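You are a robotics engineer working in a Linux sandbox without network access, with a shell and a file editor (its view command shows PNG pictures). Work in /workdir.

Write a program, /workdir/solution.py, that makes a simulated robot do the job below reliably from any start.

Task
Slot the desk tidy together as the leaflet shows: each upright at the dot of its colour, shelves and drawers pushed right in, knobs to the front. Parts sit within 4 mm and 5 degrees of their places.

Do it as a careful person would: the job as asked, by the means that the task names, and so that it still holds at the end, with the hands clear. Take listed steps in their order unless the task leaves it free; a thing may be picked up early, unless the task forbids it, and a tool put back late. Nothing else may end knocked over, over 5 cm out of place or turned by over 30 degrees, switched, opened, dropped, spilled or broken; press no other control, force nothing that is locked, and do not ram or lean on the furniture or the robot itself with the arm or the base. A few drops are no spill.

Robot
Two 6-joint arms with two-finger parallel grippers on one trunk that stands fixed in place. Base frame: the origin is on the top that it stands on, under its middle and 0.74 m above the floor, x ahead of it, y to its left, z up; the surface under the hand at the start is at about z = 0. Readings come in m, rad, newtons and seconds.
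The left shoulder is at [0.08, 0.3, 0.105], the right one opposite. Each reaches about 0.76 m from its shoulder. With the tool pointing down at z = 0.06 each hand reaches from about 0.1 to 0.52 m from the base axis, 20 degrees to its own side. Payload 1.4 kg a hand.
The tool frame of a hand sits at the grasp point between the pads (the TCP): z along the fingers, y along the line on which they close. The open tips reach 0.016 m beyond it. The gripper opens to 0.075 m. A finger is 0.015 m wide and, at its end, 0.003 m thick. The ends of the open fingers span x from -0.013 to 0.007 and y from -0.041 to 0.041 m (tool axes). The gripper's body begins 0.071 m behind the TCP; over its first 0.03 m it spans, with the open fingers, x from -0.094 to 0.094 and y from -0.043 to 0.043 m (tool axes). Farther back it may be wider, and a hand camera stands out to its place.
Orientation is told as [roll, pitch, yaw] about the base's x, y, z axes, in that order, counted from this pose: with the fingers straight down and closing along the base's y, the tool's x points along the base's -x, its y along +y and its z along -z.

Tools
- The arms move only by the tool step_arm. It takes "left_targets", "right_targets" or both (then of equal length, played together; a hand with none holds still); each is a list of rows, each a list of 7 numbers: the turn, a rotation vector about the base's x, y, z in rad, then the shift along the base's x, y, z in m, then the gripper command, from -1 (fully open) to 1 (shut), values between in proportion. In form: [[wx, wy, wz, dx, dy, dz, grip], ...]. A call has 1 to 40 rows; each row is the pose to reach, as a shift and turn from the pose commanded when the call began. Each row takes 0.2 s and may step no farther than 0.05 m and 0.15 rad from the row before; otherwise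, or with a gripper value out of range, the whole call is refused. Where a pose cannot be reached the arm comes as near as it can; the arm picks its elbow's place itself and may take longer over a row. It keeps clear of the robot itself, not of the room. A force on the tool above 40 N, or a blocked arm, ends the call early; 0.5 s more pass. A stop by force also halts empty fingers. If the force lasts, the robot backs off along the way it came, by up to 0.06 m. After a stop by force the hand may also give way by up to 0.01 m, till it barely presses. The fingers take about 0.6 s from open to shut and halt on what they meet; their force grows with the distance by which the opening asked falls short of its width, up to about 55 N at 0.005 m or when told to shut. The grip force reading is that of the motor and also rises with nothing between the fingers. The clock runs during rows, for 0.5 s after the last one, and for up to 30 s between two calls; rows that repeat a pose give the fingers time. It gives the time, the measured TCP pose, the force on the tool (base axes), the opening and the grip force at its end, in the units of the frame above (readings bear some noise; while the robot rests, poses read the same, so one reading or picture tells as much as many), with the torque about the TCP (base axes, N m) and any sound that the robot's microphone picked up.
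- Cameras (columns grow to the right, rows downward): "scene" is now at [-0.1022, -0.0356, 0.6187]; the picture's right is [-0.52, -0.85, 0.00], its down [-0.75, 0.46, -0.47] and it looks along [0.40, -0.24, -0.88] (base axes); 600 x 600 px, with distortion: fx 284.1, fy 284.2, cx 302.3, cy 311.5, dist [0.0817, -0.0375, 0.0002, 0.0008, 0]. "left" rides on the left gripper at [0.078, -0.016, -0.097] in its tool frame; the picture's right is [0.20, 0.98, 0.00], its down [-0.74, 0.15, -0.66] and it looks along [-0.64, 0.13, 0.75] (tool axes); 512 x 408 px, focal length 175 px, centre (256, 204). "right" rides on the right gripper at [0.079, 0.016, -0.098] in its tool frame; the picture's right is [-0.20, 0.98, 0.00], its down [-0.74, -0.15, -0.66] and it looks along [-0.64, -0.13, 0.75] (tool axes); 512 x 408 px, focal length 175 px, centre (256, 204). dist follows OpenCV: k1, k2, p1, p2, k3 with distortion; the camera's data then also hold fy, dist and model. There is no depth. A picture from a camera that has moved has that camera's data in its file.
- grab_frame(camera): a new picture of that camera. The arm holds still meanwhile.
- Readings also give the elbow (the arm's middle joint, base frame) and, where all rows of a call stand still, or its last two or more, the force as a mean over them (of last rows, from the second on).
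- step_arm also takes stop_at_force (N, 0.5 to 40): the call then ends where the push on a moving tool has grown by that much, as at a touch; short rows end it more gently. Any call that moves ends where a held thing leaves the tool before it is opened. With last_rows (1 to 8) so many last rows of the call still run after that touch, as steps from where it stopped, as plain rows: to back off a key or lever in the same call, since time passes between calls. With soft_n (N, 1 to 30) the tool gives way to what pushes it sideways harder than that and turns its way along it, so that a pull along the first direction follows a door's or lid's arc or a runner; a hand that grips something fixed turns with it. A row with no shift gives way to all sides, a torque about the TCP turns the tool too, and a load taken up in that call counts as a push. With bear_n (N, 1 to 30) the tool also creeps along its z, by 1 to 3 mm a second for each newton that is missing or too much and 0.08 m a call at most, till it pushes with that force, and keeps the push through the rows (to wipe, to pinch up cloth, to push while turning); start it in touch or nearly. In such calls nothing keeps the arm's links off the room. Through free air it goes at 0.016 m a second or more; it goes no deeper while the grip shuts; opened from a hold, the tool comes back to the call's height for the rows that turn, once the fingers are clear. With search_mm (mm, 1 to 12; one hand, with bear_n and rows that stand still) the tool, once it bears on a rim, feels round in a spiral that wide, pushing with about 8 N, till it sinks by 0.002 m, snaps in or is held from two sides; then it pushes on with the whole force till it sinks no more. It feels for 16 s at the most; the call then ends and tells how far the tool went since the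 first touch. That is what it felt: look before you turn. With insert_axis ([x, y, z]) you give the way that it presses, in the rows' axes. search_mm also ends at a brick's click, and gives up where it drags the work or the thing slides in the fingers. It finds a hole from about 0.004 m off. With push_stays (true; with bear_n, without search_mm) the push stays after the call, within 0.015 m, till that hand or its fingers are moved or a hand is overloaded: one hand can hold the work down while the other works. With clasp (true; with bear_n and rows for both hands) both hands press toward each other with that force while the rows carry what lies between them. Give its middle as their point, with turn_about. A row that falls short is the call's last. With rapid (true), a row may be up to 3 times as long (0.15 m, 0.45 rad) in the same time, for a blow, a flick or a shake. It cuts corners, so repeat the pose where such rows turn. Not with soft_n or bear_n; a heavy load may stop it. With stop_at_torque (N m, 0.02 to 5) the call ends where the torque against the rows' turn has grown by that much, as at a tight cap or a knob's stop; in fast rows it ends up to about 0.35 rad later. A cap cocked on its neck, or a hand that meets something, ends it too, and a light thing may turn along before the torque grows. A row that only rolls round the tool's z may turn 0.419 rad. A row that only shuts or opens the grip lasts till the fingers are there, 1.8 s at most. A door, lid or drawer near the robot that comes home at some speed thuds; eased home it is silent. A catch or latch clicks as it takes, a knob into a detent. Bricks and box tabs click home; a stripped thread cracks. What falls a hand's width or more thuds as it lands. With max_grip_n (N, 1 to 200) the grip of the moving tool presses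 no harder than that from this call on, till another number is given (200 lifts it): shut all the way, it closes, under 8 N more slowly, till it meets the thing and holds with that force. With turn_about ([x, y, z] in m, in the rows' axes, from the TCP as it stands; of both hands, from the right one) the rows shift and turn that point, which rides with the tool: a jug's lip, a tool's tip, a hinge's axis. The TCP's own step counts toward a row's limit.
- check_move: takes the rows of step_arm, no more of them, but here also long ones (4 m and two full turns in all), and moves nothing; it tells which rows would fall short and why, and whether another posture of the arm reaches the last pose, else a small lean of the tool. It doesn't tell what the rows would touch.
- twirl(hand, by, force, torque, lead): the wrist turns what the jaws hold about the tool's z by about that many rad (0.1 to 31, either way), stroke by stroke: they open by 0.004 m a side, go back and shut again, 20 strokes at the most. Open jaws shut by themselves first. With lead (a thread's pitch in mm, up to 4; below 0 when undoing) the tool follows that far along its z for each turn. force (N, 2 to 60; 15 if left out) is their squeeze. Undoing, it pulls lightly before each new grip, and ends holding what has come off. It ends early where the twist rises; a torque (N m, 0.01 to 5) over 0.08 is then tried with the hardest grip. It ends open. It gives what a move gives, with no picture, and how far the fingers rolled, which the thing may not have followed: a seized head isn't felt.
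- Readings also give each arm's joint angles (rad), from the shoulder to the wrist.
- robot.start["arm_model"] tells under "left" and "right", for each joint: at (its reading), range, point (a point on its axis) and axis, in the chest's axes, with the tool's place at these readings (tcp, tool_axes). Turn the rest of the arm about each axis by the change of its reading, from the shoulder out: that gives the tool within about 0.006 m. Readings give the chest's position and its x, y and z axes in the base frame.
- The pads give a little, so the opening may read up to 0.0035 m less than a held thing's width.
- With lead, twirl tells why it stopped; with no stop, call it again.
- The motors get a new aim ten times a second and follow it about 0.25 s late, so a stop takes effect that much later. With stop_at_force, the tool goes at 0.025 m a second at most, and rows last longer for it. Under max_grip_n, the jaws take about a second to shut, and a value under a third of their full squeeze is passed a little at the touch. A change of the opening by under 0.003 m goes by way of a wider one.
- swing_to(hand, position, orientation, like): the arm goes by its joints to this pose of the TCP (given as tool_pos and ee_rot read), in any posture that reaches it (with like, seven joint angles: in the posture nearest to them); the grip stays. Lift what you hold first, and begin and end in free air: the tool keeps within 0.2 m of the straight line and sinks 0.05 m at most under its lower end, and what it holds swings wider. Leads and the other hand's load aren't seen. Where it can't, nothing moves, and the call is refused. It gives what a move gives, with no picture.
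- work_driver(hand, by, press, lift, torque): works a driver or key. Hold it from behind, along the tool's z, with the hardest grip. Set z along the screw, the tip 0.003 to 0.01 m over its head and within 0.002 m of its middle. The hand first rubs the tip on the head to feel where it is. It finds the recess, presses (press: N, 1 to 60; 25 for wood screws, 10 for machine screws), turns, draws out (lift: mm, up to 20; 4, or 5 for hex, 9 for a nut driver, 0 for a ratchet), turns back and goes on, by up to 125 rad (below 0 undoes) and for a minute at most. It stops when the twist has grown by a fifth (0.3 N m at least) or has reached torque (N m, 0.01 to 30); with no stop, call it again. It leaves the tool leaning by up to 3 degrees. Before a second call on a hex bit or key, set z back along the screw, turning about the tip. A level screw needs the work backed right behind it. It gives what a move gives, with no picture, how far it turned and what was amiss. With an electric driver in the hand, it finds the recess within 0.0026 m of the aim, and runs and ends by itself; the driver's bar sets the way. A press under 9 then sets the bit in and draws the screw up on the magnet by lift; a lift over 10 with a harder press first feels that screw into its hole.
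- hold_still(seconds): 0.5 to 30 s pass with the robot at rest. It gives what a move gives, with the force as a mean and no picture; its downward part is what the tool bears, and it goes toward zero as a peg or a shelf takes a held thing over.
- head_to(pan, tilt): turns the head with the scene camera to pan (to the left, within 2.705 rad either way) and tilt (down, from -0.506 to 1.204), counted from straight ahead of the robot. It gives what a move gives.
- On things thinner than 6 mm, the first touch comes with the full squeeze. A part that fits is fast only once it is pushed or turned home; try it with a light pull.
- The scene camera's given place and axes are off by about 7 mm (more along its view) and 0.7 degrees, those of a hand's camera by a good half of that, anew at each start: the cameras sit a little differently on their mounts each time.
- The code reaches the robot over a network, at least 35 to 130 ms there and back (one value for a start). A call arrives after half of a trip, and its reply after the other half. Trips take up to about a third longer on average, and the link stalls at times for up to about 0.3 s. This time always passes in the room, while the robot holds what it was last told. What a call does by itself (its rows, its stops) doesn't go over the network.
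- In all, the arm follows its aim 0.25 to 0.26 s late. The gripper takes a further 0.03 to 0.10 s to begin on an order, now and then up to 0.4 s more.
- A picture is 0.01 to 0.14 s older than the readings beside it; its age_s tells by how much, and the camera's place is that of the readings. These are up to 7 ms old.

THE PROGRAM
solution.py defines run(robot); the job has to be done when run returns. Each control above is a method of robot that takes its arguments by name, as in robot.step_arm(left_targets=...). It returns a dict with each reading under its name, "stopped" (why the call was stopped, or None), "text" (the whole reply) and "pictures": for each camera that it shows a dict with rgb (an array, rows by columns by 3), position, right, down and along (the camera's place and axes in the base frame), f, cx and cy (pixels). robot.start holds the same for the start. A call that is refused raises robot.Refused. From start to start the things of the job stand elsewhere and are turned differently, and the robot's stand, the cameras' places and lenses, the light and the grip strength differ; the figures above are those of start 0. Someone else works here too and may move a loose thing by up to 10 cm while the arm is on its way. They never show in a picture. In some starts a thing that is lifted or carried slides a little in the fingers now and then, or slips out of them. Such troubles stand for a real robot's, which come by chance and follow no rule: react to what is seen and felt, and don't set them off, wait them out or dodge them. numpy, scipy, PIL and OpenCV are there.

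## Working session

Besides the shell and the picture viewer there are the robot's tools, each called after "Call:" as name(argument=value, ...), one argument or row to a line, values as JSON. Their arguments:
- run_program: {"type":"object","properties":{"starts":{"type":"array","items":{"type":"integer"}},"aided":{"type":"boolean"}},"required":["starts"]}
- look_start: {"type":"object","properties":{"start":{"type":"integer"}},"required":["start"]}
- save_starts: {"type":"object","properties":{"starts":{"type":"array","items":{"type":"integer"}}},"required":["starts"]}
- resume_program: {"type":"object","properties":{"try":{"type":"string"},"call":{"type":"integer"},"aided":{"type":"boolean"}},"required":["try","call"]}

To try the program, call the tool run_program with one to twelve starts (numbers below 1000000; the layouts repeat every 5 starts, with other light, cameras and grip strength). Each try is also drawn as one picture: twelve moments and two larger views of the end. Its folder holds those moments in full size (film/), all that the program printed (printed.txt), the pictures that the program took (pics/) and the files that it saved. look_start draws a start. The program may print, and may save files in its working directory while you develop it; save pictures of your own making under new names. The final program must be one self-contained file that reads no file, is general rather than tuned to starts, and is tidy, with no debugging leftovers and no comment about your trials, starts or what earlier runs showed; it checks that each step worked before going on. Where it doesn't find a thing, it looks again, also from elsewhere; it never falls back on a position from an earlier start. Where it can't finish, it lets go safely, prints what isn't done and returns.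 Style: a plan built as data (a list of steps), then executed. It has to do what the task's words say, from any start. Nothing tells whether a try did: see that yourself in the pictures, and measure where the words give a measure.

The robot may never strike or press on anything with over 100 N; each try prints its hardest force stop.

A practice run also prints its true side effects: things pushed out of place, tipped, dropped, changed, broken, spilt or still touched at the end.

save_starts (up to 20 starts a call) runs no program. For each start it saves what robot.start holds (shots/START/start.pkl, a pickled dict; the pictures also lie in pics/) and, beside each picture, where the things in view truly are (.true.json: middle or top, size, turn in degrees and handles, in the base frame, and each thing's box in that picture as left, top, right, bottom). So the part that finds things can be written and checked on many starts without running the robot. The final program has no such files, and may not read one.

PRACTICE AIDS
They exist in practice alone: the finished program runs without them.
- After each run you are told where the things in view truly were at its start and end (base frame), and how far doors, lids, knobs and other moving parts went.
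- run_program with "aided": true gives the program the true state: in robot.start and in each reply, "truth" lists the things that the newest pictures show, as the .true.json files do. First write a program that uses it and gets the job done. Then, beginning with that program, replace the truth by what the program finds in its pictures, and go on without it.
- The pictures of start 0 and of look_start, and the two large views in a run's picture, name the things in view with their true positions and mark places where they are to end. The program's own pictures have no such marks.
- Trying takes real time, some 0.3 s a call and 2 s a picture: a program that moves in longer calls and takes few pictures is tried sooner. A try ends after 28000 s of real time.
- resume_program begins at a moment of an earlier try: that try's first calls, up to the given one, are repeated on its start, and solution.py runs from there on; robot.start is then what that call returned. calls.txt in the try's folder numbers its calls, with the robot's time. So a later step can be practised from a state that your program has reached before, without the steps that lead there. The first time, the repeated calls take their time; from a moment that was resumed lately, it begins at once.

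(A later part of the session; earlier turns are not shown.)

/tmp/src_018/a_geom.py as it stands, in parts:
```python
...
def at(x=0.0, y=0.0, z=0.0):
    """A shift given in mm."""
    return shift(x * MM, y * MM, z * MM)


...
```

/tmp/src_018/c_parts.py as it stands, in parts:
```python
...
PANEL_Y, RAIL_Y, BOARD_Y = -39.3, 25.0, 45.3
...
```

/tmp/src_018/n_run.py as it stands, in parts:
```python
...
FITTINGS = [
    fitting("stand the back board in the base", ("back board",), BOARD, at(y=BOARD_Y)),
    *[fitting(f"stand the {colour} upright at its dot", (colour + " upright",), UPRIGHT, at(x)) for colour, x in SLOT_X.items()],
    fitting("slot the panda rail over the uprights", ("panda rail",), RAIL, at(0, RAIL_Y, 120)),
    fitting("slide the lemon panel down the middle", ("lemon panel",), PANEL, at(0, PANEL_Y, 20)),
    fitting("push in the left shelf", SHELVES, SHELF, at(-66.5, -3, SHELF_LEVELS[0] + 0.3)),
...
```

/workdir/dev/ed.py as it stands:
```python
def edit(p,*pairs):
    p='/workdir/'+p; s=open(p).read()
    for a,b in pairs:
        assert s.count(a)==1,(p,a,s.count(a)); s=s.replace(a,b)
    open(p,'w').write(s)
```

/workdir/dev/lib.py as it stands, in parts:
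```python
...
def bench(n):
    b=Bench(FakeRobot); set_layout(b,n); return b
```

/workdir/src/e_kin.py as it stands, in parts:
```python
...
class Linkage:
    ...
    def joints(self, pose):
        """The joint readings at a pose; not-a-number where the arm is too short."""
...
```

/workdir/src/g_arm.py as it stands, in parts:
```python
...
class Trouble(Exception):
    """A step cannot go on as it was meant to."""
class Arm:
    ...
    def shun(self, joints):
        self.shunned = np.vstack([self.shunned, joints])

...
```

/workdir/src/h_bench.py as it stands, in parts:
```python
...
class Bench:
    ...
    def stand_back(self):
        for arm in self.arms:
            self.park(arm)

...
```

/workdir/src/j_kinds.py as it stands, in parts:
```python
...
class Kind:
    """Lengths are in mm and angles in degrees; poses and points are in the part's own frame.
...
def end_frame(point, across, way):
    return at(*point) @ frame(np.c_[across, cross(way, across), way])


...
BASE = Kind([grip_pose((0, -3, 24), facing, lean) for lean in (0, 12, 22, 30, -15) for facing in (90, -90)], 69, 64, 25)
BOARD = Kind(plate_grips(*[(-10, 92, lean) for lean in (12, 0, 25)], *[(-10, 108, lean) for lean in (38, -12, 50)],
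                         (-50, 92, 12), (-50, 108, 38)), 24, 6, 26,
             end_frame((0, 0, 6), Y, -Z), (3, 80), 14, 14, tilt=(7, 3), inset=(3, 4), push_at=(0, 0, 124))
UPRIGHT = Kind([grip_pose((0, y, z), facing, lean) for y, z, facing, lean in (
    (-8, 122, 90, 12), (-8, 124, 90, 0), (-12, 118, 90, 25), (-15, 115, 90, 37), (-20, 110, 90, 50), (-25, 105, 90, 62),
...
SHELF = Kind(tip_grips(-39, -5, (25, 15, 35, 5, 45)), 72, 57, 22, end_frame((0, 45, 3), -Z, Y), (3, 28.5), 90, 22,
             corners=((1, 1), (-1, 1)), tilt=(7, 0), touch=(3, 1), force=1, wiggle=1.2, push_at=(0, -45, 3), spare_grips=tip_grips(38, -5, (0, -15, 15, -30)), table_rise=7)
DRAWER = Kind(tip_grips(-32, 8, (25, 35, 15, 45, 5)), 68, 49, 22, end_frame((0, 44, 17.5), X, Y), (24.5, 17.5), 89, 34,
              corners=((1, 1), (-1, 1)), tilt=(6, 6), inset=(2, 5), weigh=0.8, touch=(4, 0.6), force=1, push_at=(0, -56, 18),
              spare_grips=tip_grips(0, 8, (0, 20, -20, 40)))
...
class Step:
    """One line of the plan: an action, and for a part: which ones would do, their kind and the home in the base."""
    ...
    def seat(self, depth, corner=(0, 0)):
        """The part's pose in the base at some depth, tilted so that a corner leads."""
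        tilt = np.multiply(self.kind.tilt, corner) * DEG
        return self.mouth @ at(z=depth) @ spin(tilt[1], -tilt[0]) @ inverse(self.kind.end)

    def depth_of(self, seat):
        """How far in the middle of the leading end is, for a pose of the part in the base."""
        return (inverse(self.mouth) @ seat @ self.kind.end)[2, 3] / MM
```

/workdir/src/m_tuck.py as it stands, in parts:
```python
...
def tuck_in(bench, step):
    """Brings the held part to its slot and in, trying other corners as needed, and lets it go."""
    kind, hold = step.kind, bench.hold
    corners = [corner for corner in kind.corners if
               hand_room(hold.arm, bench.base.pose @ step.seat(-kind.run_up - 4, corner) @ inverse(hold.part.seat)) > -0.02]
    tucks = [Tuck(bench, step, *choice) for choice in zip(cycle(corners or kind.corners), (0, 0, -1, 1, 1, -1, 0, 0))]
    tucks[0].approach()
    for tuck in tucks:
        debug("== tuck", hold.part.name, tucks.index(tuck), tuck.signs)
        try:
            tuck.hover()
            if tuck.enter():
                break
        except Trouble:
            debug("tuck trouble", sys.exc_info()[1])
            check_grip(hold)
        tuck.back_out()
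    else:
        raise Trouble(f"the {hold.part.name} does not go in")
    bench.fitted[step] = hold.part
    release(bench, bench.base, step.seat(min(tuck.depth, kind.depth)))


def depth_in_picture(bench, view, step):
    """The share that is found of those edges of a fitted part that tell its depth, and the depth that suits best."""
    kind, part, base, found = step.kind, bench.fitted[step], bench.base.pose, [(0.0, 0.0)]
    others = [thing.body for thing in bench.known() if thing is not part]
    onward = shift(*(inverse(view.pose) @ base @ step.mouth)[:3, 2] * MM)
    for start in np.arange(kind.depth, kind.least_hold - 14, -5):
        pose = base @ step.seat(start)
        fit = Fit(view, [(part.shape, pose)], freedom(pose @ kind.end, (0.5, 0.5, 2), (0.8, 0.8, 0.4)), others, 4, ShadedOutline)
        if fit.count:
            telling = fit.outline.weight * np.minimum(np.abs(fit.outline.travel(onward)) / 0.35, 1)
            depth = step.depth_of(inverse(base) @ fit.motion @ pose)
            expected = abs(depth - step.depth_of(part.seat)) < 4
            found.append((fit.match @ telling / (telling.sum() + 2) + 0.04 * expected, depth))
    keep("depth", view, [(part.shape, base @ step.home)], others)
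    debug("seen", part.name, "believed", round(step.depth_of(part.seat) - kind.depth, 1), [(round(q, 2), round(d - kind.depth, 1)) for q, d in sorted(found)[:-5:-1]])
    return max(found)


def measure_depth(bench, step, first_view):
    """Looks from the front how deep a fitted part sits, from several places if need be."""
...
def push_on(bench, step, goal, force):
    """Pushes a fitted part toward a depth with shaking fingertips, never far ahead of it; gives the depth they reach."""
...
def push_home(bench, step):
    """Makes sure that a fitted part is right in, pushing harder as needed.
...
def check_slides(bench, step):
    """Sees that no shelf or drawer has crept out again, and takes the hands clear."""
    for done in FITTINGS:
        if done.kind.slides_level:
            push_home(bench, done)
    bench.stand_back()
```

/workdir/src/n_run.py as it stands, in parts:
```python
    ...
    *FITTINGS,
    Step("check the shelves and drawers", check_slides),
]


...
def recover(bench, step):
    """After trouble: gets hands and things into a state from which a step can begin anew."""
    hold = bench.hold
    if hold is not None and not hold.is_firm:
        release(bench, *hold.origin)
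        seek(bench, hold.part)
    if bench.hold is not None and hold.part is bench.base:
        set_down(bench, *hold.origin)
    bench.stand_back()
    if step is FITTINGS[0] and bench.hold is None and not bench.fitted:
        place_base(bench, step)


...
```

```bash
cd /workdir; cat src/a_geom.py | head -30; cat dev/stubs.sh; cat dev/ed.py; cat dev/tl.sh; ls dev; cat src/f_room.py
```

```text
from contextlib import contextmanager, suppress
from dataclasses import dataclass
from functools import cache, cached_property, partial
from itertools import cycle, islice, permutations, product

import cv2
import numpy as np
from scipy.spatial import ConvexHull
from scipy.spatial.transform import Rotation

MM = 0.001
DEG = np.pi / 180
HANDS = ("left", "right")
X, Y, Z = np.eye(3)


# ---------------------------------------------------------------- poses

def turn(vector):
    """Rotation matrix of a rotation vector."""
    return cv2.Rodrigues(np.array(vector, float))[0]


def turn_vector(matrix):
    """Rotation vector of a rotation matrix."""
    return Rotation.from_matrix(matrix[:3, :3]).as_rotvec()


def frame(rotation=None, origin=(0, 0, 0)):
    pose = np.eye(4)
#!/bin/bash
cd /workdir/dev
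echo "${STARTS:-0 6 2 3 4}" | tr ' ' '\n' | OMP_NUM_THREADS=1 OPENBLAS_NUM_THREADS=1 xargs -P2 -I{} sh -c "python3 stub.py {} $* > /tmp/s{}.txt 2>&1"
for n in ${STARTS:-0 6 2 3 4}; do echo "--- $n: poses tried $(grep -c 'base pose' /tmp/s$n.txt)"; grep "base pose" /tmp/s$n.txt | tail -1 | cut -c1-170; grep -E "Stopped|cpu|Error|File|together|route failed" /tmp/s$n.txt | cut -c1-150 | tail -5; done
def edit(p,*pairs):
    p='/workdir/'+p; s=open(p).read()
    for a,b in pairs:
        assert s.count(a)==1,(p,a,s.count(a)); s=s.replace(a,b)
    open(p,'w').write(s)
#!/bin/bash
grep -E "STEP|== tuck|  > |NOTE|hold |gripped|seen [a-z]|pushed" /workdir/runs/$1/debug.txt | awk '/STEP 2/{o=1} o' | sed 's/\[ */[/g; s/ *\]/]/g; s/  */ /g' | cut -c1-170
build.sh
c1.py
c10.py
c11.py
c2.py
c3.py
c4.py
c5.py
c6.py
c7.py
c8.py
c9.py
d007.pkl
dry.py
e1.py
e2.py
e3.py
e4.py
ed.py
f1.py
f2.py
holds.sh
k1.py
k2.py
k3.py
kin0.py
l.sh
lib.py
log.pkl
m1.py
m10.py
m11.py
m12.py
m13.py
m14.py
m15.py
m16.py
m17.py
m18.py
m19.py
m2.py
m20.py
m21.py
m22.py
m3.py
m4.py
m5.py
m6.py
m7.py
m8.py
m9.py
many.sh
mont.py
mounts.pkl
o.sh
one.py
p1.py
p_tmp.py
phys.py
prelude.py
pv.py
s1.py
s2.py
s3.py
s4.py
src_old
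stub.py
stubs.sh
sum.sh
t1.py
t2.py
t3.py
t4.py
t5.py
t6.py
t7.py
t8.py
t9.py
tl.sh
tr.py
trace.pkl
v1.py
v2.py
v3.py
x1.py
x2.py
x3.py
x4.py
xbase.py
zoom.py
# ---------------------------------------------------------------- the things on the table, and ways round them

class Thing:
    """Something that stands on the table, sits in another thing or is held by an arm.

    seat is its pose in its carrier, or as the last picture showed it; place is the best guess from all
    pictures of where it stands on the table.
    """

    def __init__(self, name, shape):
        self.name, self.shape = name, shape
        self.carrier, self.seat, self.place = None, None, None

    def put(self, carrier, seat):
        self.carrier, self.seat = carrier, seat
        self.place = flattened(seat) if carrier is None else None

    def correct(self, amounts):
        if self.place is not None:
            self.put(None, screw(self.twists @ amounts) @ self.place)

    @property
    def twists(self):
        return freedom(self.place, (1, 1, 0), (0, 0, 1))

    @property
    def pose(self):
        return self.seat if self.carrier is None else self.carrier.pose @ self.seat

    @property
    def root(self):
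        return self.carrier.root if isinstance(self.carrier, Thing) else self

    @property
    def body(self):
        return self.shape, self.pose

    @property
    def obstacle(self):
        return self.shape.hull, self.pose


def rod(first, last, radius):
    """A hull round a straight stretch."""
    ball = np.r_[np.eye(3), -np.eye(3), grid(*[(-0.6, 0.6)] * 3)] * radius
    return Hull(np.r_[first + ball, last + ball])


LINK_RADIUS, CAMERA_RADIUS, FAR = 0.045, 0.022, 0.04
TRUNK = [rod(0 * Z, 0.04 * Z, 0.06), rod(0.04 * Z, np.array([-0.12, 0, 0.6]), 0.04)]
WALL = Hull(grid((0.72, 0.9), (-1.5, 1.5), (0, 1.5)))
LEAFLET_PROFILE = ((0.505, 0), (0.6, 0.27), (0.8, 0.27), (0.8, 0))


def leaflet_zone(right, left):
    """The room that the leaflet would take along a stretch of the table's back."""
    return Hull(np.array([(x, y, z) for x, z in LEAFLET_PROFILE for y in (right, left)]))


def leaflet_zones(view):
    """The zones at the table's back where a picture does not show bare wood."""
    ys = np.arange(-1, 1, 0.02)
    wood = view.likeness_at(grid(np.arange(0.55, 0.68, 0.02), ys, [0.0]), view.blind)[:, PAINT_INDEX["table"]]
    covered = np.sort(wood.reshape(-1, len(ys)), axis=0)[-2] < 0.5
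    ends = np.flatnonzero(np.diff(np.r_[0, covered, 0])).reshape(-1, 2)
    return [leaflet_zone(ys[first] - 0.05, ys[last - 1] + 0.05) for first, last in ends]


@cache
def gripper_skin(opening_mm):
    """Points all over the fingers and the gripper's body, in the tool's frame."""
    return np.concatenate([Hull(lump).dots((7 if lump[:, 2].min() > -0.07 else 16) * MM)
                           for lump in gripper_lumps(opening_mm * MM)])


def gaps_to(obstacles, points, radius=0):
    """For each of some (hull, pose) pairs: the least distance to each row of points with their radii."""
    gaps, radius = np.full((len(obstacles), len(points)), FAR), np.broadcast_to(radius, points.shape[1])
    by_axis = np.ascontiguousarray(np.moveaxis(points, -1, 0), np.float32)
    reach = (radius + FAR).astype(np.float32)
    for least, (hull, pose) in zip(gaps, obstacles):
        corners, inside = apply(pose, hull.corners).astype(np.float32), True
        for values, low, high in zip(by_axis, corners.min(0), corners.max(0)):
            inside = inside & (values > low - reach) & (values < high + reach)
        row, point = np.nonzero(inside)
        if len(row):
            np.minimum.at(least, row, hull.distance(apply(inverse(pose), points[row, point])) - radius[point])
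    return gaps


class Sweep:
    """How near an arm, with its fingers at some opening and its load, comes to the table and some obstacles."""

    def __init__(self, arm, obstacles, opening, load=()):
        self.link, self.obstacles = arm.link, obstacles
        skin = [gripper_skin(round(opening / MM))] + [apply(seat, shape.hull.dots(12 * MM)) for shape, seat in load]
        stalk = np.linspace(arm.mount[:3, 3], (-0.02, 0, -0.13), 4)
        self.skin = np.concatenate(skin + [stalk])
        self.radius = np.r_[np.zeros(len(self.skin) - 4), [CAMERA_RADIUS] * 4, [LINK_RADIUS] * 13]

    def gaps(self, joints):
        """The distances to each obstacle, the arm's own column and the table (rows), for rows of joint angles."""
        pose, places = self.link.unfold(joints)
        steps = np.linspace(0, 1, 6)[:, None]
        points = np.concatenate([self.skin @ pose[:, :3, :3].transpose(0, 2, 1) + pose[:, None, :3, 3],
                                 places[:, :1] + steps[1:] * (places[:, 1:2] - places[:, :1]),
                                 places[:, 1:2] + steps * (places[:, 2:3] - places[:, 1:2]),
                                 places[:, 3:], (places[:, 2:3] + places[:, 3:]) / 2], axis=1)
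        own = gaps_to([self.link.column], points[:, :len(self.skin)], self.radius[:len(self.skin)])
        return np.vstack([gaps_to(self.obstacles, points, self.radius), own, (points[..., 2] - self.radius).min(1) + 2 * MM])

    def exits(self, joints):
        """Joint angles on straight lines out from a pose: up, and along the gap between the fingers."""
        pose = self.link.pose(joints)
        along = cross(pose[:3, 1], Z)
        poses = [shift(*far * (ahead * along + up * Z)) @ pose @ spin(y=far * lean)
                 for ahead, up in ((0, 1), (1, 0.1), (-1, 0.1), (0.7, 0.7), (-0.7, 0.7))
                 for far in (0.04, 0.1) for lean in (-3, 0, 3)]
        joints = self.link.joints(np.array(poses))
        return joints[leeway(joints) > 0]


class Route:
    """A search for a way through joint space that keeps a margin, or less from what is near at its ends."""

    def __init__(self, sweep, first, last, margin):
        self.sweep, self.ends, self.margin = sweep, np.array([first, last]), margin
        gaps = sweep.gaps(self.ends)
        self.end_margins = np.minimum(gaps - 3 * MM, gaps / 2)[:, None]
        self.random = np.random.default_rng(0)

    def is_free(self, joints):
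        margins = self.end_margins + 0.08 * norm((joints[:, None] - self.ends) * JOINT_LEVER)
        return np.all(self.sweep.gaps(joints) >= np.minimum(margins.min(-1), self.margin), axis=0)

    def joins(self, first, last):
        line = np.linspace(first, last, 2 + int(np.abs(last - first) @ JOINT_LEVER / 0.02))
        return self.is_free(line[2::5]).all() and self.is_free(line).all() if len(line) > 8 else self.is_free(line).all()

    def grow(self, tree):
        """Adds free branches to a tree, which is a list of ways from its root."""
        tips, count = np.array([way[-1] for way in tree]), 24
        chosen = self.random.integers(len(tree))
        line = self.ends[0] + self.random.uniform(0, 1, (count, 1)) * (self.ends[1] - self.ends[0])
        aims = np.r_[line + self.random.normal((0, -0.3, -0.2, -0.2, 0, 0), (0.4, 0.4, 0.4, 0.6, 0.3, 0.4), (count, 6)),
                     self.sweep.exits(tips[chosen])[::1 if len(tree) == 1 else 2]]
        parents = norm((aims[:, None] - tips) * JOINT_LEVER).argmin(1)
        parents[count:] = chosen
        steps = np.clip(aims, JOINT_RANGE[0] + 0.04, JOINT_RANGE[1] - 0.04) - tips[parents]
        steps *= np.minimum(1, 0.2 / (np.abs(steps) @ JOINT_LEVER + 1e-9))[:, None]
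        lines = tips[parents, None] + np.linspace(0.1, 1, 10)[:, None] * steps[:, None]
        reached = self.is_free(lines.reshape(-1, 6)).reshape(-1, 10).cumprod(1).sum(1)
        grown = [tree[parent] + [line[free - 1]] for parent, line, free in zip(parents, lines, reached) if free > 2]
        tree += grown
        return grown

    def shortened(self, way):
        for _ in range(3):
            points = [*np.linspace(way[:-1], way[1:], 3, endpoint=False, axis=1).reshape(-1, 6), way[-1]]
            way, here = [points[0]], 0
            while here < len(points) - 1:
                here = next((k for k in range(len(points) - 1, here + 1, -1) if self.joins(points[here], points[k])), here + 1)
                way.append(points[here])
            way = way[::-1]
        return way[::-1]

    def corners(self, rounds):
        """The corners of a free way, or None."""
        if self.joins(*self.ends):
            return self.ends
        trees = [[[end]] for end in self.ends]
        for side in islice(cycle((0, 1)), rounds):
            grown, others = self.grow(trees[side]), trees[1 - side]
            tips = np.array([way[-1] for way in others])
            for near in [grown[index] for index in self.random.permutation(len(grown))[:8]]:
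                far = others[np.argmin(norm((tips - near[-1]) * JOINT_LEVER) + self.random.uniform(0, 0.15, len(tips)))]
                if self.joins(near[-1], far[-1]):
                    return self.shortened((near + far[::-1])[::1 - 2 * side])
        debug("route failed", self.margin, self.end_margins.min(0), [len(tree) for tree in trees], *self.ends)
        return None
```

```bash
cd /workdir/dev; cat > p_tmp.py <<'EOF'
from ed import edit
edit('src/a_geom.py',("from dataclasses import dataclass\n","from dataclasses import dataclass, replace\n"))
edit('src/j_kinds.py',("UPRIGHT = Kind(","BOARD_TOP = replace(BOARD, end=end_frame((0, -3, 116), X, -Y), depth=6, force=1, push_at=(0, 3, 120))\nUPRIGHT = Kind("))
edit('src/m_tuck.py',
("""            expected = abs(depth - step.depth_of(part.seat)) < 4
            found.append((fit.match @ telling / (telling.sum() + 2) + 0.04 * expected, depth))
""","""            likelihood = np.interp(abs(depth - step.depth_of(part.seat)), (3, 5, 10, 16), (0.04, 0, 0, -0.1))
            found.append((fit.match @ telling / (telling.sum() + 2) + likelihood, depth))
"""),
("""    else:
        raise Trouble(f"the {hold.part.name} does not go in")
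""","""    else:
        hold.arm.shun(hold.arm.link.joints(bench.base.pose @ step.seat(0) @ hold.grip))
        raise Trouble(f"the {hold.part.name} does not go in")
"""),
("""    \"\"\"Sees that no shelf or drawer has crept out again, and takes the hands clear.\"\"\"
    for done in FITTINGS:
        if done.kind.slides_level:
            push_home(bench, done)
    bench.stand_back()
""","""    \"\"\"Sees that no shelf or drawer has crept out again.\"\"\"
    for done in FITTINGS:
        if done.kind.slides_level:
            push_home(bench, done)


def right_board(bench, step):
    \"\"\"Presses the back board's top to the uprights: it leans once the top shelf has been pushed against it.\"\"\"
    kind, top_shelf = step.kind, [done for done in FITTINGS if done.kind is SHELF][-1]
    board = bench.fitted[step] = bench.things["back board"]
    for turn_number in range(3):
        board.seat = step.seat(kind.depth - 4)
        push_on(bench, step, kind.depth + turn_number, kind.force / 2)
        board.seat = step.home
        if measure_depth(bench, top_shelf, turn_number) < SHELF.depth + 2.7:
            return bench.stand_back()
    raise Trouble("the back board stays leaning")
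"""))
edit('src/n_run.py',
("""    Step("check the shelves and drawers", check_slides),
""","""    Step("check the shelves and drawers", check_slides),
    Step("press the back board upright", right_board, kind=BOARD_TOP, home=at(y=BOARD_Y)),
"""),
("""    if bench.hold is not None and hold.part is bench.base:
""","""    elif hold is not None and hold.kind in (BASE, SHELF, DRAWER):
"""))
EOF
python3 p_tmp.py; cat stub.py; cd ..; dev/build.sh dev/e4.py; dev/stubs.sh
```

```text
"""kinematic stand-in: python3 stub.py START"""
import sys,pickle,time
import types
mod=types.ModuleType('sol'); sys.modules['sol']=mod; g=mod.__dict__; g['STUB']=1
exec(compile(open('/workdir/solution.py').read(),'/workdir/solution.py','exec'),g); globals().update({k:v for k,v in g.items() if not k.startswith('__')})
BAND=np.array([6,15,15,14,12,12])*1e-3
class Robot:
    class Refused(Exception): pass
    def __init__(s,n):
        s.start=pickle.load(open(f'/workdir/shots/{n}/start.pkl','rb')); s.r=dict(s.start); s.t=0
        s.pose={h:frame(Rotation.from_euler('xyz',s.r[h+'_ee_rot']).as_matrix()@TOOL_DOWN,s.r[h+'_tool_pos']) for h in HANDS}
        s.q={h:Linkage(h).joints(s.pose[h]) for h in HANDS}
        s.mount={h:inverse(s.pose[h])@View(s.start['pictures'][h]).read for h in HANDS}
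        s.thick={h:0 for h in HANDS}; s.looks=0; s.w={}; s.calls=0
    def step_arm(s,**k):
        s.calls+=1
        for h in HANDS:
            if h+'_targets' not in k: continue
            rows=np.array(k[h+'_targets']); assert len(rows)<=40 and np.isfinite(rows).all()
            P=s.pose[h]; prev=P
            for r in rows:
                Q=frame(turn(r[:3])@P[:3,:3],P[:3,3]+r[3:6]); d=pose_twist(inverse(prev)@Q); prev=Q
                assert norm(d[:3])<=.05 and norm(d[3:])<=.15,d
                c=Linkage(h).joints(Q); assert np.isfinite(c).all(); BAND=Linkage(h).friction(c)*1.05; s.q[h]=np.clip(s.q[h],c-BAND,c+BAND)
            s.pose[h]=Q; Q=Linkage(h).pose(s.q[h]); s.t+=.2*len(rows)+.6
            w=(1-r[6])/2*.075
            if w==0 and s.w.get(h,1)>0:
                s.thick[h]=0
                for t in B[0].known():
                    y=np.linspace(-.036,.036,145); ins=t.shape.hull.distance(apply(inverse(t.pose)@Q,np.c_[0*y,y,0*y+.009]))<0.0002
                    if ins[72]: s.thick[h]=.0634 if t.name=="base" else ins.sum()*.0005-.0007
            s.w[h]=w; s.r.update({h+'_tool_pos':Q[:3,3].tolist(),h+'_ee_rot':Rotation.from_matrix(Q[:3,:3]@TOOL_DOWN).as_euler('xyz').tolist(),h+'_opening':w if w else s.thick[h],'t':s.t})
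        return dict(s.r)
    def grab_frame(s,camera):
        s.looks+=1
        p=dict(s.start['pictures'][camera])
        if camera!='scene':
            C=Linkage(camera).pose(s.q[camera])@s.mount[camera]; p.update(position=C[:3,3],right=C[:3,0],down=C[:3,1],along=C[:3,2])
        return {'pictures':{camera:p}}
    def __getattr__(s,k): return lambda **kw: dict(s.r)
class FakeFit(Fit):
    def __init__(s,view,bodies,twists,others=(),reach=10,traced=None):
        s.amounts=np.zeros(twists.shape[1]); s.motion=np.eye(4); s.quality=.9; s.count=300; s.doubt=twists@twists.T*1e-2
g['Fit']=FakeFit
N=int(sys.argv[1]); B=[]
rng=np.random.default_rng(int(sys.argv[2]) if len(sys.argv)>2 else 0); DY=float(sys.argv[3]) if len(sys.argv)>3 else 0
def locate(self,view,root,area,tilt):
    B[:]=[self]; x,y,w=LAYOUTS[root.name][N%5]; e=rng.normal(size=3)*(len(sys.argv)>2)
    return on_table(x+e[0]*.006,y+DY+e[1]*.006,(w+e[2]*6)*DEG)@shift(y=0.006*('drawer' in root.name)),0.9
Bench.locate=locate
def sort_uprights(b,v):
    for c,x in (('green',-57),('red',-19),('blue',19),('yellow',57)): b.things[c+' upright'].seat=at(x)
    return True
def enter(t):
    t.hold.arm.settle(t.tool(t.values(u=0,v=0,skew=0,tilt=0))); t.hold.arm.settle(t.tool(t.values(u=0,v=0,skew=0,tilt=0,w=t.hold.depth))); return True
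Tuck.enter=enter
g['depth_in_picture']=lambda b,v,st:(.9,st.kind.depth if st.kind is PANEL else st.depth_of(b.fitted[st].seat))
g['likely_bearing']=lambda v,G,t:np.zeros(t.shape[1]); g['leaflet_zones']=lambda v:[leaflet_zone(-1,1)]; g['sort_uprights']=sort_uprights; g['keep']=lambda *a:None; g['save_log']=lambda:None
t=time.time(); r=Robot(N); g['run'](r); print('cpu',time.time()-t,'sim',r.t,'looks',r.looks,'calls',r.calls)
--- 0: poses tried 2
  59.0 base pose [310.  215.    0.    0.    0.  -52.5] 0.273 0.029 [0.2  0.21 0.22 0.23 0.23 0.2  0.22 0.22 0.25 0.25 0.25 0.25 0.23]
The desk tidy is together.
cpu 41.96044611930847 sim 1251.6000000000024 looks 149 calls 431
--- 6: poses tried 1
  36.0 base pose [325. 155.   0.   0.   0. -45.] 0.137 0.015 [0.15 0.23 0.23 0.23 0.23 0.1  0.14 0.09 0.13 0.1  0.1  0.25 0.25]
The desk tidy is together.
cpu 30.014638900756836 sim 1211.6000000000026 looks 154 calls 434
--- 2: poses tried 1
  36.6 base pose [325.  95.   0.   0.   0. -75.] 0.139 0.017 [0.12 0.22 0.15 0.23 0.23 0.08 0.16 0.2  0.21 0.21 0.11 0.1  0.22]
 125.0 route failed 0.025 [[0.01 0.01]] [127, 391] [ 1.45 -0.44  2.23  1.17  2.43  1.34] [1.38 0.42 1.46 0.58 2.38 0.88]
The desk tidy is together.
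cpu 33.612730979919434 sim 1251.0000000000025 looks 159 calls 446
--- 3: poses tried 1
  36.2 base pose [310.  140.    0.    0.    0.  -67.5] 0.16 0.027 [0.1  0.22 0.11 0.23 0.23 0.1  0.18 0.23 0.24 0.25 0.11 0.1  0.25]
The desk tidy is together.
cpu 33.803884983062744 sim 1238.4000000000021 looks 159 calls 451
--- 4: poses tried 4
  37.6 base pose [325.  95.   0.   0.   0. -75.] 0.13 0.039 [0.19 0.22 0.06 0.21 0.2  0.17 0.25 0.22 0.24 0.25 0.1  0.22 0.25]
The desk tidy is together.
cpu 34.84535360336304 sim 1239.400000000003 looks 154 calls 433
```

```bash
cd /workdir/dev; cat phys.py; cat one.py many.sh sum.sh; grep -A3 "STEP 16" /tmp/s*.txt | grep push | cut -c1-150
```

```text
"""My own rough contact model of the arms and the kit, with a stand-in for the picture fits."""
import sys,pickle,time,types,glob,os
import mujoco
mod=types.ModuleType('sol'); sys.modules['sol']=mod; g=mod.__dict__; g['STUB']=1
for f in sorted(glob.glob(os.environ.get('SRC','/workdir/src')+'/[a-y]_*.py'))+['/workdir/dev/prelude.py']: exec(compile(open(f).read(),f,'exec'),g)
globals().update({k:v for k,v in g.items() if not k.startswith('__')})
def S(v): return ' '.join('%.7g'%x for x in np.ravel(v))
def quat(R): q=Rotation.from_matrix(R[:3,:3]).as_quat(); return np.r_[q[3],q[:3]]
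CELLS={'upright':[(-60,60,0,20),(-60,60,20,134),(-60,21.7,134,150),(28.3,60,134,150)],'board':[(-200,200,0,20),(-200,200,20,200)],
 'rail':[(-200,200,14,40),(-200,200,40,80)]+[(a,b,0,14) for a,b in zip((-200,-96.5,-36.5,36.5,96.5),(-96.5,-36.5,36.5,96.5,200))],
 'panel':[(-50,50,-1,62),(-50,0,62,80),(0,50,62,80)]}
def pieces(name,shape):
    solids=shape.solids
    if name=='long holder':
        solids=[block(-125,125,-55,55,0,5)]+[block(-125,125,a,b,5,20) for a,b in ((-55,-39.6),(-32.4,-3.6),(3.6,32.4),(39.6,55))]
        solids+=[block(*sorted((s*h,s*125)),y-3.6,y+3.6,5,20) for y,h in ((-36,35.6),(0,111.6),(36,80.6)) for s in (1,-1)]
    if name=='short holder':
        e=[-80]+[x+s for x in (-57,-19,19,57) for s in (-5.1,5.1)]+[80]
        solids=[block(-80,80,-50,50,0,5),block(-80,80,-50,-36.6,5,20),block(-80,80,30.6,50,5,20)]+[block(a,b,-36.6,30.6,5,20) for a,b in zip(e[::2],e[1::2])]
    cells=CELLS.get(name.split()[-1],[(-999,999,-999,999)])
    for p in solids:
        for a,b,c,d in cells:
            o=band(p.corner/MM,0,a+1e-4,b-1e-4)
            if len(o)>2: o=band(o,1,c+1e-4,d-1e-4)
            if len(o)<3: continue
            o=np.array(o)
            if abs(np.sum(o[:,0]*np.roll(o[:,1],-1)-o[:,1]*np.roll(o[:,0],-1)))<1: continue
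            o=o.round(2)*MM; o=o[ConvexHull(o).vertices]
            V=np.r_[p.lift(o,p.low),p.lift(o,p.high)]
            if name=='lemon panel': V[:,0]*=34.72/35
            if name in SHELVES: V[:,0]*=28.25/28.5
            yield V
class Robot:
    class Refused(Exception): pass
    def __init__(s,n,seed,poses,joints=None,mu=None,frozen=(),welded=()):
        s.rng=r=np.random.default_rng(seed); s.mu=mu=mu or r.uniform(.35,.8)
        s.start=pickle.load(open(f'/workdir/shots/{n}/start.pkl','rb')); s.r=dict(s.start); s.t=0; s.calls=s.looks=0; s.peak=0; s.hook=None
        s.link={h:Linkage(h) for h in HANDS}
        P={h:frame(Rotation.from_euler('xyz',s.r[h+'_ee_rot']).as_matrix()@TOOL_DOWN,s.r[h+'_tool_pos']) for h in HANDS}
        s.mount={h:inverse(P[h])@View(s.start['pictures'][h]).read for h in HANDS}
        s.mount_err={h:twist_pose(r.normal(size=6)*np.repeat((.4*MM,.1*DEG),3)) for h in HANDS}
        s.off={h:r.normal(size=6)*np.array((.7,.7,.7,1.8,1.8,1.8))*DEG for h in HANDS}
        s.kit=g['_kit'](); assets=[]; body=[]; act=[]; eq=[]
        def geom(V,extra):
            lo,hi=V.min(0),V.max(0)
            if len(V)==8 and np.allclose(np.minimum(abs(V-lo),abs(V-hi)),0,atol=1e-6): return f'<geom type="box" pos="{S((lo+hi)/2)}" size="{S((hi-lo)/2)}" {extra}/>'
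            assets.append(f'<mesh name="m{len(assets)}" vertex="{S(V)}"/>'); return f'<geom type="mesh" mesh="m{len(assets)-1}" {extra}/>'
        extra=''
        for name,T in sorted(poses.items(),key=lambda e:e[0]=='base'):
            G=''.join(geom(V,f'density="600" friction="{mu} .005 .0001" contype="{4 if name in frozen else 1}" conaffinity="{3 if name in frozen else 7}"') for V in pieces(name,s.kit[name].shape))
            k=name.split()[-1]; k='shelf' if name in SHELVES else k
            box=dict(upright=(-4.5,4.5,-48,42,20,148),board=(-101,101,-3,3,20,124),rail=(-111,111,-3,3,14,67),panel=(-35,35,-3,3,0,74),shelf=(-28.25,28.25,-45,45,0,6),drawer=(-24.5,24.5,-44,44,0,35),base=(-31.75,31.75,-36,30,5,20)).get(k)
            if box: G+=geom(grid(box[:2],box[2:4],box[4:])*MM,'mass="0" contype="8" conaffinity="0"')
            if name in welded: T=inverse(poses['base'])@T; extra+=f'<body name="{name}" pos="{S(T[:3,3])}" quat="{S(quat(T))}">{G}</body>'; continue
            body.append(f'<body name="{name}" pos="{S(T[:3,3])}" quat="{S(quat(T))}">{"" if name in frozen else "<freejoint/>"}{G}{extra*(name=="base")}</body>')
        for h in HANDS:
            L=s.link[h]; sd=L.side; s.fr=getattr(s,'fr',{}); s.fr[h]=r.uniform(.87,1.15,6); fr=FRICTION*STIFFNESS; gc=r.uniform(.93,.98)
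            spec=[(L.foot,(0,0,0),(0,0,-sd),.5,(0,0,0)),((.02,0,0),(0,0,0),Y,1.2,(0,0,.13)),((0,0,UPPER_ARM),(0,-np.pi/2,0),Y,.9,FOREARM/2),(FOREARM,(0,-np.pi/2,0),Y,.35,(0,0,-.04)),
                  ((0,0,-WRIST_DROP),(-sd*np.pi/2,0,0),(sd,0,0),.35,(0,0,-.02)),((0,0,0),(0,0,0),(0,0,sd),.5,(0,0,-.07))]
            x=''
            for k,(p,e,a,m,c) in enumerate(spec):
                x+=f'<body pos="{S(p)}" quat="{S(quat(turn(e)))}" gravcomp="{gc}"><inertial pos="{S(c)}" mass="{m}" diaginertia=".002 .002 .001"/><joint name="{h}{k}" axis="{S(a)}" armature="{.03 if k<3 else .004}" frictionloss="{fr[k]}" solimpfriction=".9999 .9999 .001" solreffriction=".004 1"/>'
                if k in (0,4,5): x+=f'<joint name="{h}b{k}" axis="{S(a)}" armature=".002" damping=".3" stiffness="{30 if k==0 else 3}" range="{S(np.array((-1,1))*(.06 if k==0 else .2)*DEG)}" solreflimit=".006 1"/>'
                act.append(f'<position name="{h}{k}" joint="{h}{k}" kp="{STIFFNESS[k]}" kv="{5 if k<3 else 1.5}"/>')
            lumps=gripper_lumps(0); C='contype="2" conaffinity="5" mass="0"'
            x+=f'<body name="{h}" pos="{S(TOOL_DOWN@TOOL_FROM_WRIST)}" quat="{S(quat(TOOL_DOWN))}">'+''.join(geom(V,C) for V in lumps[6:])
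            for i,side in enumerate((-1,1)):
                x+=f'<body name="{h}f{i}" gravcomp="1"><inertial pos="0 0 -.03" mass=".05" diaginertia="1e-4 1e-4 1e-4"/><joint name="{h}f{i}" type="slide" axis="0 {side} 0" range="0 .0375" armature=".3"/>'
                for V in lumps[3*i:3*i+3]:
                    V=V.copy(); V[:,1]=side*np.maximum(abs(V[:,1]),1.2*MM); x+=geom(V,C+' friction=".6 .005 .0001"')
                x+=f'<geom type="box" pos="0 {side*.0015} .007" size=".004 .0015 .009" mass="0" contype="0" conaffinity="8" priority="1" friction=".47 .005 .0001" solref=".005 1" solimp=".97 .99 .001"/></body>'
                act.append(f'<position name="{h}f{i}" joint="{h}f{i}" kp="22000" kv="250" forcerange="-55 55"/>')
            eq.append(f'<joint joint1="{h}f0" joint2="{h}f1" solref=".004 1" solimp=".999 .999 .001"/>')
            body.append(x+'</body>'*7)
        xml=f'''<mujoco><compiler angle="radian" boundmass="1e-5" boundinertia="1e-9"/><option timestep="0.002" integrator="implicitfast" cone="elliptic" impratio="300" tolerance="1e-6"><flag multiccd="enable"/></option>
        <default><geom solref=".004 1" solimp=".98 .995 .001"/></default><asset>{"".join(assets)}</asset>
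        <worldbody><geom name="table" type="plane" size="2 2 .1" contype="4" conaffinity="3" priority="1" friction=".65 .005 .0001"/>{"".join(body)}</worldbody>
        <equality>{"".join(eq)}</equality><actuator>{"".join(act)}</actuator></mujoco>'''
        s.m=m=mujoco.MjModel.from_xml_string(xml); s.d=d=mujoco.MjData(m); s.names=list(poses)
        s.qa={h:[m.joint(f'{h}{k}').qposadr[0] for k in range(6)] for h in HANDS}; s.fa={h:[m.joint(f'{h}f{k}').qposadr[0] for k in range(2)] for h in HANDS}
        s.ca={h:[m.actuator(f'{h}{k}').id for k in range(6)] for h in HANDS}; s.ga={h:[m.actuator(f'{h}f{k}').id for k in range(2)] for h in HANDS}
        s.cmd={}; s.w={}; s.aimw={}
        for h in HANDS:
            q=s.link[h].joints(P[h]) if joints is None else joints-s.off[h]
            s.cmd[h]=s.link[h].pose(q); d.qpos[s.qa[h]]=d.ctrl[s.ca[h]]=q+s.off[h]; d.qpos[s.fa[h]]=d.ctrl[s.ga[h]]=s.w[h]=s.aimw[h]=.0375
        s.tick(5); s.start=dict(s.reply()); s.start['pictures']={**s.start['pictures'],**{h:s.grab_frame(h)['pictures'][h] for h in HANDS}}
    def true(s,name): b=s.d.body(name); return frame(b.xmat.reshape(3,3),b.xpos)
    def place(s,name,T):
        a=s.m.jnt_qposadr[s.m.body(name).jntadr[0]]; s.d.qpos[a:a+7]=np.r_[T[:3,3],quat(T)]; mujoco.mj_forward(s.m,s.d)
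    def contacts(s,name,skip=HANDS):
        out=[]; i=s.m.body(name).id; f=np.zeros(6)
        for k,c in enumerate(s.d.contact):
            a,b=s.m.geom_bodyid[c.geom]
            if i in (a,b):
                o=s.m.body(a if b==i else b).name
                if o.startswith(skip): continue
                mujoco.mj_contactForce(s.m,s.d,k,f); F=c.frame.reshape(3,3).T@f[:3]*(1 if b==i else -1)
                if norm(F)>.02: out.append((o,c.pos.copy(),F))
        return out
    def tick(s,n=1):
        for _ in range(n):
            for h in HANDS:
                q=s.d.qpos[s.qa[h]]; wav=1+.18*np.sin(q*(311,423,387,251,277,199)+np.arange(6))
                s.m.dof_frictionloss[[s.m.joint(f'{h}{k}').dofadr[0] for k in range(6)]]=s.link[h].friction(q)*STIFFNESS*s.fr[h]*wav
            for _ in range(5):
                for h in HANDS: s.w[h]+=np.clip(s.aimw[h]-s.w[h],-.0013,.0013); s.d.ctrl[s.ga[h]]=s.w[h] if s.aimw[h]>0 or s.w[h]>0 else -.003
                mujoco.mj_step(s.m,s.d,10)
            s.t+=.1
            if s.hook: s.hook(s)
    def reply(s):
        for h in HANDS:
            q=s.d.qpos[s.qa[h]]; Q=s.link[h].pose(q-s.off[h]); J=s.link[h].twists(q); W=np.linalg.lstsq(J.T,-STIFFNESS*(s.d.ctrl[s.ca[h]]-q),rcond=1e-4)[0]
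            s.r.update({h+'_tool_pos':Q[:3,3].tolist(),h+'_ee_rot':Rotation.from_matrix(Q[:3,:3]@TOOL_DOWN).as_euler('xyz').tolist(),h+'_opening':max(0,s.d.qpos[s.fa[h]].sum()-.0006*(s.aimw[h]==0)),h+'_contact_force':W[:3],'t':s.t,'stopped':None,'text':''})
        return dict(s.r)
    def step_arm(s,**k):
        s.calls+=1; s.tick()
        H=[h for h in HANDS if h+'_targets' in k]; P=dict(s.cmd); n=len(k[H[0]+'_targets']); assert n<=40
        for i in range(n):
            Q={}
            for h in H:
                r=np.array(k[h+'_targets'][i]); Q[h]=frame(turn(r[:3])@P[h][:3,:3],P[h][:3,3]+r[3:6]); d=pose_twist(inverse(s.cmd[h])@Q[h])
                if not(norm(d[:3])<=.05 and norm(d[3:])<=.15): raise s.Refused('step')
                s.aimw[h]=(1-r[6])/2*.0375
            for share in (.5,1):
                for h in H:
                    c=s.link[h].joints(between(s.cmd[h],Q[h],share))
                    if np.isfinite(c).all(): s.d.ctrl[s.ca[h]]=np.clip(c,*JOINT_RANGE)+s.off[h]
                s.tick()
            s.cmd.update(Q)
        s.tick(5); return s.reply()
    def hold_still(s,seconds): s.tick(int(seconds*10)); return s.reply()
    def grab_frame(s,camera):
        s.looks+=1; p=dict(s.start['pictures'][camera])
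        if camera!='scene':
            C=s.link[camera].pose(s.d.qpos[s.qa[camera]]-s.off[camera])@s.mount[camera]; p.update(position=C[:3,3],right=C[:3,0],down=C[:3,1],along=C[:3,2])
            p['true']=s.true(camera)@s.mount[camera]@s.mount_err[camera]
        p['world']={k:s.true(k) for k in s.names}; p['noise']=s.rng.integers(1<<30)
        return {'pictures':{camera:p}}
    def head_to(s,**k): return s.reply()
_vi=View.__init__
def view_init(s,p): _vi(s,p); s.true=p.get('true',s.read); s.world=p.get('world'); s.noise=p.get('noise',0); s.head='true' not in p
View.__init__=view_init
def seen_pose(view,name):
    r=np.random.default_rng(view.noise+len(name)); T=view.world[name]; k=3 if view.head else 1
    return view.pose@inverse(view.true)@T@twist_pose(r.normal(size=6)*np.repeat((.25*MM,.12*DEG),3)*k)
class FakeFit(Fit):
    def __init__(s,view,bodies,twists,others=(),reach=10,traced=None):
        shape,pose=bodies[0]; name=NAMES.get(id(shape)); s.amounts=np.zeros(twists.shape[1]); s.motion=np.eye(4); s.quality=.9; s.count=300; s.doubt=twists@twists.T*1e-2
        if name is None or name not in view.world: return
        T=seen_pose(view,name); pts=shape.points[::max(1,len(shape.points)//60)]; eye=inverse(view.pose)
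        if 'upright' in name and abs(apply(inverse(T),view.pose[:3,3])[0])<.03 and view.world[name][2,3]>.012:
            e=np.random.default_rng(view.noise).normal(size=3); T=T@at(z=125)@twist_pose(np.r_[0,e[0]*MM*.7,e[1]*MM*.7,e[2]*.7*DEG,0,0])@at(z=-125)
        want=view.pixels(apply(eye@T,pts)); ok=(apply(eye@T,pts)[:,2]>.03)&np.all((want>0)&(want<view.size),1)
        if ok.sum()<6: s.quality=0.; s.count=0; return
        pts,want=pts[ok],want[ok]; f=lambda a:(view.pixels(apply(eye@screw(twists@a)@pose,pts))-want).ravel()
        if np.median(norm(f(s.amounts).reshape(-1,2)))>reach*1.3: s.quality=.22; return
        for _ in range(3):
            e=f(s.amounts); J=np.stack([(f(s.amounts+d*.01)-e)*100 for d in np.eye(len(s.amounts))],1); H=J.T@J/.6**2+np.eye(J.shape[1])
            s.amounts=np.clip(s.amounts-np.linalg.solve(H,J.T@e/.6**2+s.amounts),-4,4)
        s.motion=screw(twists@s.amounts); s.doubt=twists@np.linalg.solve(H,twists.T)
        s.quality=.2+.6*np.exp(-.25*np.sum(f(s.amounts).reshape(-1,2)**2,1)/.8**2).mean()
g['Fit']=FakeFit
def locate(self,view,root,area,tilt):
    T=seen_pose(view,root.name); ok=np.all((T[:2,3]>area[0]-.02)&(T[:2,3]<area[1]+.02)) and T[2,2]>.95
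    return T,.8*ok
Bench.locate=locate
ORDER=(('green',-57),('red',-19),('blue',19),('yellow',57))
def sort_uprights(b,v):
    for c,x in ORDER: b.things[c+' upright'].seat=at(x)
    return True
g['likely_bearing']=lambda v,G,t:np.zeros(t.shape[1]); g['sort_uprights']=sort_uprights; g['keep']=lambda *a:None; g['save_log']=lambda:None
def layout(n,rng=None):
    T=g['_kit']()
    for k,v in LAYOUTS.items(): T[k].put(None,on_table(*v[n%5][:2],v[n%5][2]*DEG)@shift(y=0.006*('drawer' in k)))
    for c,x in ORDER: T[c+' upright'].seat=at(x)
    return T
def errors(r,steps):
    B=inverse(r.true('base')); out={}
    for st in steps:
        if st.parts:
            E=[inverse(st.home)@B@r.true(p) for p in st.parts if p in r.names]; mid=r.kit[st.parts[0]].shape.middle
            out[st.title]=min(((round(norm(apply(e,mid)-mid)/MM,1),round(norm(turn_vector(e))/DEG,1)) for e in E))
    return out
"""python3 one.py LAYOUT SEED FIRST [LAST]: some steps in my contact model, the earlier ones taken as done"""
exec(open('/workdir/dev/phys.py').read())
def base_pose(n):
    f=f'/tmp/basepose{n}.pkl'
    if not os.path.exists(f):
        class F: start=pickle.load(open(f'/workdir/shots/{n}/start.pkl','rb'))
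        b=Bench(F); set_layout(b,n%5); pickle.dump(best_base_pose(b),open(f,'wb'))
    return pickle.load(open(f,'rb'))
def trial(n,seed,first,last,mu=None):
    T=layout(n); e=np.random.default_rng(seed).normal(size=3); T['base'].put(None,base_pose(n)@on_table(e[0]*.003,e[1]*.003,e[2]*1.5*DEG)); done={}
    for st in PLAN[2:first]:
        p=[p for p in st.parts if p not in done][0]; done[p]=st.home; T[p].put(T['base'],st.home)
    busy={'base',*done,*[p for st in PLAN[first:last+1] for p in st.parts]}; busy|={T[p].root.name for p in busy}
    busy|={k for k,t in T.items() if t.root.name in busy}
    r=Robot(n,seed,{k:t.pose for k,t in T.items()},PARKED,mu,[k for k in T if k not in busy],[p for p in done if 'WELD' in os.environ or first>7]); b=Bench(r); R[:]=[r]
    for k,t in T.items():
        if t.carrier is None: b.stand(b.things[k],t.pose,2)
        else: b.things[k].put(b.things[t.carrier.name],t.seat)
    for a in b.arms:
        a.link.offsets=r.off[a.hand]+r.rng.normal(size=6)*.25*DEG; a.calibrated=True; i=b.doubt.span[a]; b.doubt.matrix[i,i]=.3**2
    for st in PLAN[2:first]: b.fitted[st]=b.things[[p for p in done if done[p] is st.home][0]]
    i=b.doubt.span[b.head]; b.doubt.matrix[i,i]*=.01
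    B0=r.true('base'); note=''; t0=time.time(); COUNT[:]=[0]
    try:
        for st in PLAN[first:last+1]: debug('STEP',st.title); st.action(b,st)
    except Trouble as t: note=str(t)
    E=errors(r,PLAN[:last+1]); worst=max(E.values(),key=lambda v:max(v[0]/4,v[1]/5)); d=tw(inverse(B0)@r.true('base'))
    ok=(worst[0]<3 and worst[1]<4 or 'QUICK' in os.environ) and not note
    print(f'RESULT {"ok  " if ok else "FAIL"} layout {n} seed {seed} step {first} mu {r.mu:.2f} tucks {COUNT[0]} worst {worst} base {d[[0,1,5]].round(0)} sim {r.t:.0f} cpu {time.time()-t0:.0f} {note}',flush=True)
    return r,b
R=[]; COUNT=[0]
def peek(t,tag,play=None):
    r=R[0]; M=r.true('base')@t.step.mouth@t.corner; p=t.hold.part; w=pose_twist(inverse(M)@r.true(p.name)@t.kind.end@t.corner); COUNT[0]+=tag=='hover'
    C=[f"{o.split()[0]}@{(apply(inverse(M),x)*t.signs/MM).round(0)}{(F@M[:3,:3]*t.signs).round(1)}" for o,x,F in sorted(r.contacts(p.name),key=lambda c:-norm(c[2]))[:3]]
    debug(f'  > {tag:8s}',t.measured.round(1),'true',np.r_[w[:3]*t.signs/MM,w[3:]/t.turn_signs].round(1),*C)
def peek_push(b,a,step,depth):
    r=R[0]; M=r.true('base')@step.mouth; p=min([p for p in step.parts],key=lambda p:norm((inverse(M)@r.true(p)@step.kind.end)[:2,3])); w=tw(inverse(M)@r.true(p)@step.kind.end)
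    C=[f"{o.split()[0]}@{(apply(inverse(M),x)/MM).round(0)}{(F@M[:3,:3]).round(1)}" for o,x,F in sorted(r.contacts(p,'?'),key=lambda c:-norm(c[2]))[:4]]
    debug('  > nudge',round(depth,1),'true',w.round(1),*C)
def depth_in_picture(b,view,st):
    p=b.fitted[st]; return .8,st.depth_of(inverse(view.world['base'])@view.world[p.name])+np.random.default_rng(view.noise).normal()*.5
g['depth_in_picture']=depth_in_picture; g['leaflet_zones']=lambda v:[leaflet_zone(-1,1)]
BIAS=np.random.default_rng(int(sys.argv[2])+7).normal(size=3)*float(os.environ.get('BIAS',0))+(0,0,float(os.environ.get('WB',0)))
Tuck.mouth=property(lambda t:t.bench.base.pose@t.step.mouth@t.corner@at(*BIAS))
if os.environ.get('QUICK'):
    g['push_home']=lambda *a:None; Bench.stand_back=lambda b:None
if os.environ.get('VAR'): exec(open(os.environ['VAR']).read(),g)
g['peek_push']=peek_push; g['peek']=peek; g['trace']=lambda a:NOW.__setitem__(0,a.reply['t']); g['again']=lambda *a:False
if __name__=='__main__':
    a=list(map(int,sys.argv[1:])); trial(a[0],a[1],a[2],a[-1])
#!/bin/bash
# many.sh "layouts" "seeds" "steps"
export OMP_NUM_THREADS=1 OPENBLAS_NUM_THREADS=1; cd /workdir/dev; mkdir -p /tmp/m
for t in $3; do for l in $1; do for s in $2; do echo $l $s $t; done; done; done | xargs -P2 -L1 sh -c 'python3 one.py $0 $(($1+100*$0+1000*$2)) $2 > /tmp/m/$0_$1_$2.txt 2>&1; tail -1 /tmp/m/$0_$1_$2.txt | cut -c8-170 | sed "s/\[ */[/g; s/ *\]/]/g; s/  */ /g"'
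#!/bin/bash
# sum.sh "layouts" "seeds" "steps": tucks per trial
/workdir/dev/many.sh "$@" | tee /tmp/last.txt | awk '{for(i=1;i<=NF;i++) if($i=="tucks"){n=$(i+1)}; s=s" "n; t+=n; c++; if($1!="ok")f++; if(n==1)o++} END{print "tucks:"s" | mean",t/c,"first",o"/"c,"fail",f+0}'
/tmp/s0.txt-1219.0 push left 0.26 [ 0.66 -0.38 -0.64] [-0.56  0.32 -0.77]
/tmp/s2.txt-1211.8 push left 0.25 [ 0.56 -0.32 -0.77] [-0.66  0.38 -0.64]
/tmp/s3.txt-1207.0 push left 0.26 [ 0.66 -0.38 -0.64] [-0.56  0.32 -0.77]
/tmp/s4.txt-1200.2 push left 0.25 [ 0.56 -0.32 -0.77] [-0.66  0.38 -0.64]
/tmp/s6.txt-1167.2 push left 0.26 [ 0.75 -0.43 -0.5 ] [-0.43  0.25 -0.87]
```

```bash
cd /workdir; sed -i 's/depth=6, force=1, push_at=(0, 3, 120))/depth=6, force=1, push_at=(0, 3, 118))/' src/j_kinds.py; rm -f /tmp/basepose*.pkl; time BIAS=0.8 timeout 570 dev/sum.sh "6 3" "1" "2 7 8 9 11 12 13 14"; cat /tmp/last.txt
```

```text
tucks: 1 1 1 1 2 1 3 0 0 1 1 1 3 1 1 1 | mean 1.1875 first 11/16 fail 3
ok layout 3 seed 2301 step 2 mu 0.68 tucks 1 worst (0.2, 0.0) base [0. 0. -0.] sim 70 cpu 6 
ok layout 6 seed 2601 step 2 mu 0.45 tucks 1 worst (0.1, 0.1) base [0. 0. -0.] sim 68 cpu 6 
ok layout 3 seed 7301 step 7 mu 0.79 tucks 1 worst (0.4, 0.2) base [-0. -0. 0.] sim 59 cpu 18 
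ok layout 6 seed 8601 step 8 mu 0.79 tucks 1 worst (0.2, 0.2) base [0. -0. 0.] sim 82 cpu 6 
ok layout 3 seed 8301 step 8 mu 0.50 tucks 2 worst (0.2, 0.2) base [-0. 0. -0.] sim 96 cpu 7 
FAIL layout 6 seed 9601 step 9 mu 0.74 tucks 1 worst (101.0, 20.8) base [-0. 2. -1.] sim 55 cpu 6 the shelf 1 is not between the fingers
ok layout 3 seed 9301 step 9 mu 0.62 tucks 3 worst (2.3, 0.1) base [-3. -2. -5.] sim 256 cpu 30 
FAIL layout 6 seed 11601 step 11 mu 0.79 tucks 0 worst (44.5, 0.0) base [0. 0. -0.] sim 15 cpu 1 the shelf 3 is not between the fingers
FAIL layout 3 seed 11301 step 11 mu 0.67 tucks 0 worst (44.5, 0.0) base [0. 0. -0.] sim 42 cpu 2 the shelf 3 is not between the fingers
ok layout 6 seed 12601 step 12 mu 0.48 tucks 1 worst (0.2, 1.1) base [-0. 0. -0.] sim 157 cpu 12 
ok layout 3 seed 12301 step 12 mu 0.46 tucks 1 worst (1.0, 0.1) base [-0. 0. 0.] sim 175 cpu 15 
ok layout 6 seed 13601 step 13 mu 0.80 tucks 1 worst (1.3, 0.0) base [0. 0. 0.] sim 129 cpu 10 
ok layout 6 seed 7601 step 7 mu 0.44 tucks 3 worst (0.2, 0.1) base [-0. 0. 0.] sim 140 cpu 120 
ok layout 6 seed 14601 step 14 mu 0.61 tucks 1 worst (1.4, 0.2) base [0. 0. 0.] sim 90 cpu 7 
ok layout 3 seed 13301 step 13 mu 0.48 tucks 1 worst (1.5, 0.7) base [1. 0. 1.] sim 146 cpu 13 
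ok layout 3 seed 14301 step 14 mu 0.67 tucks 1 worst (0.7, 0.4) base [0. 0. 0.] sim 107 cpu 8 
real	2m29.500s
user	4m46.605s
sys	0m2.922s
```

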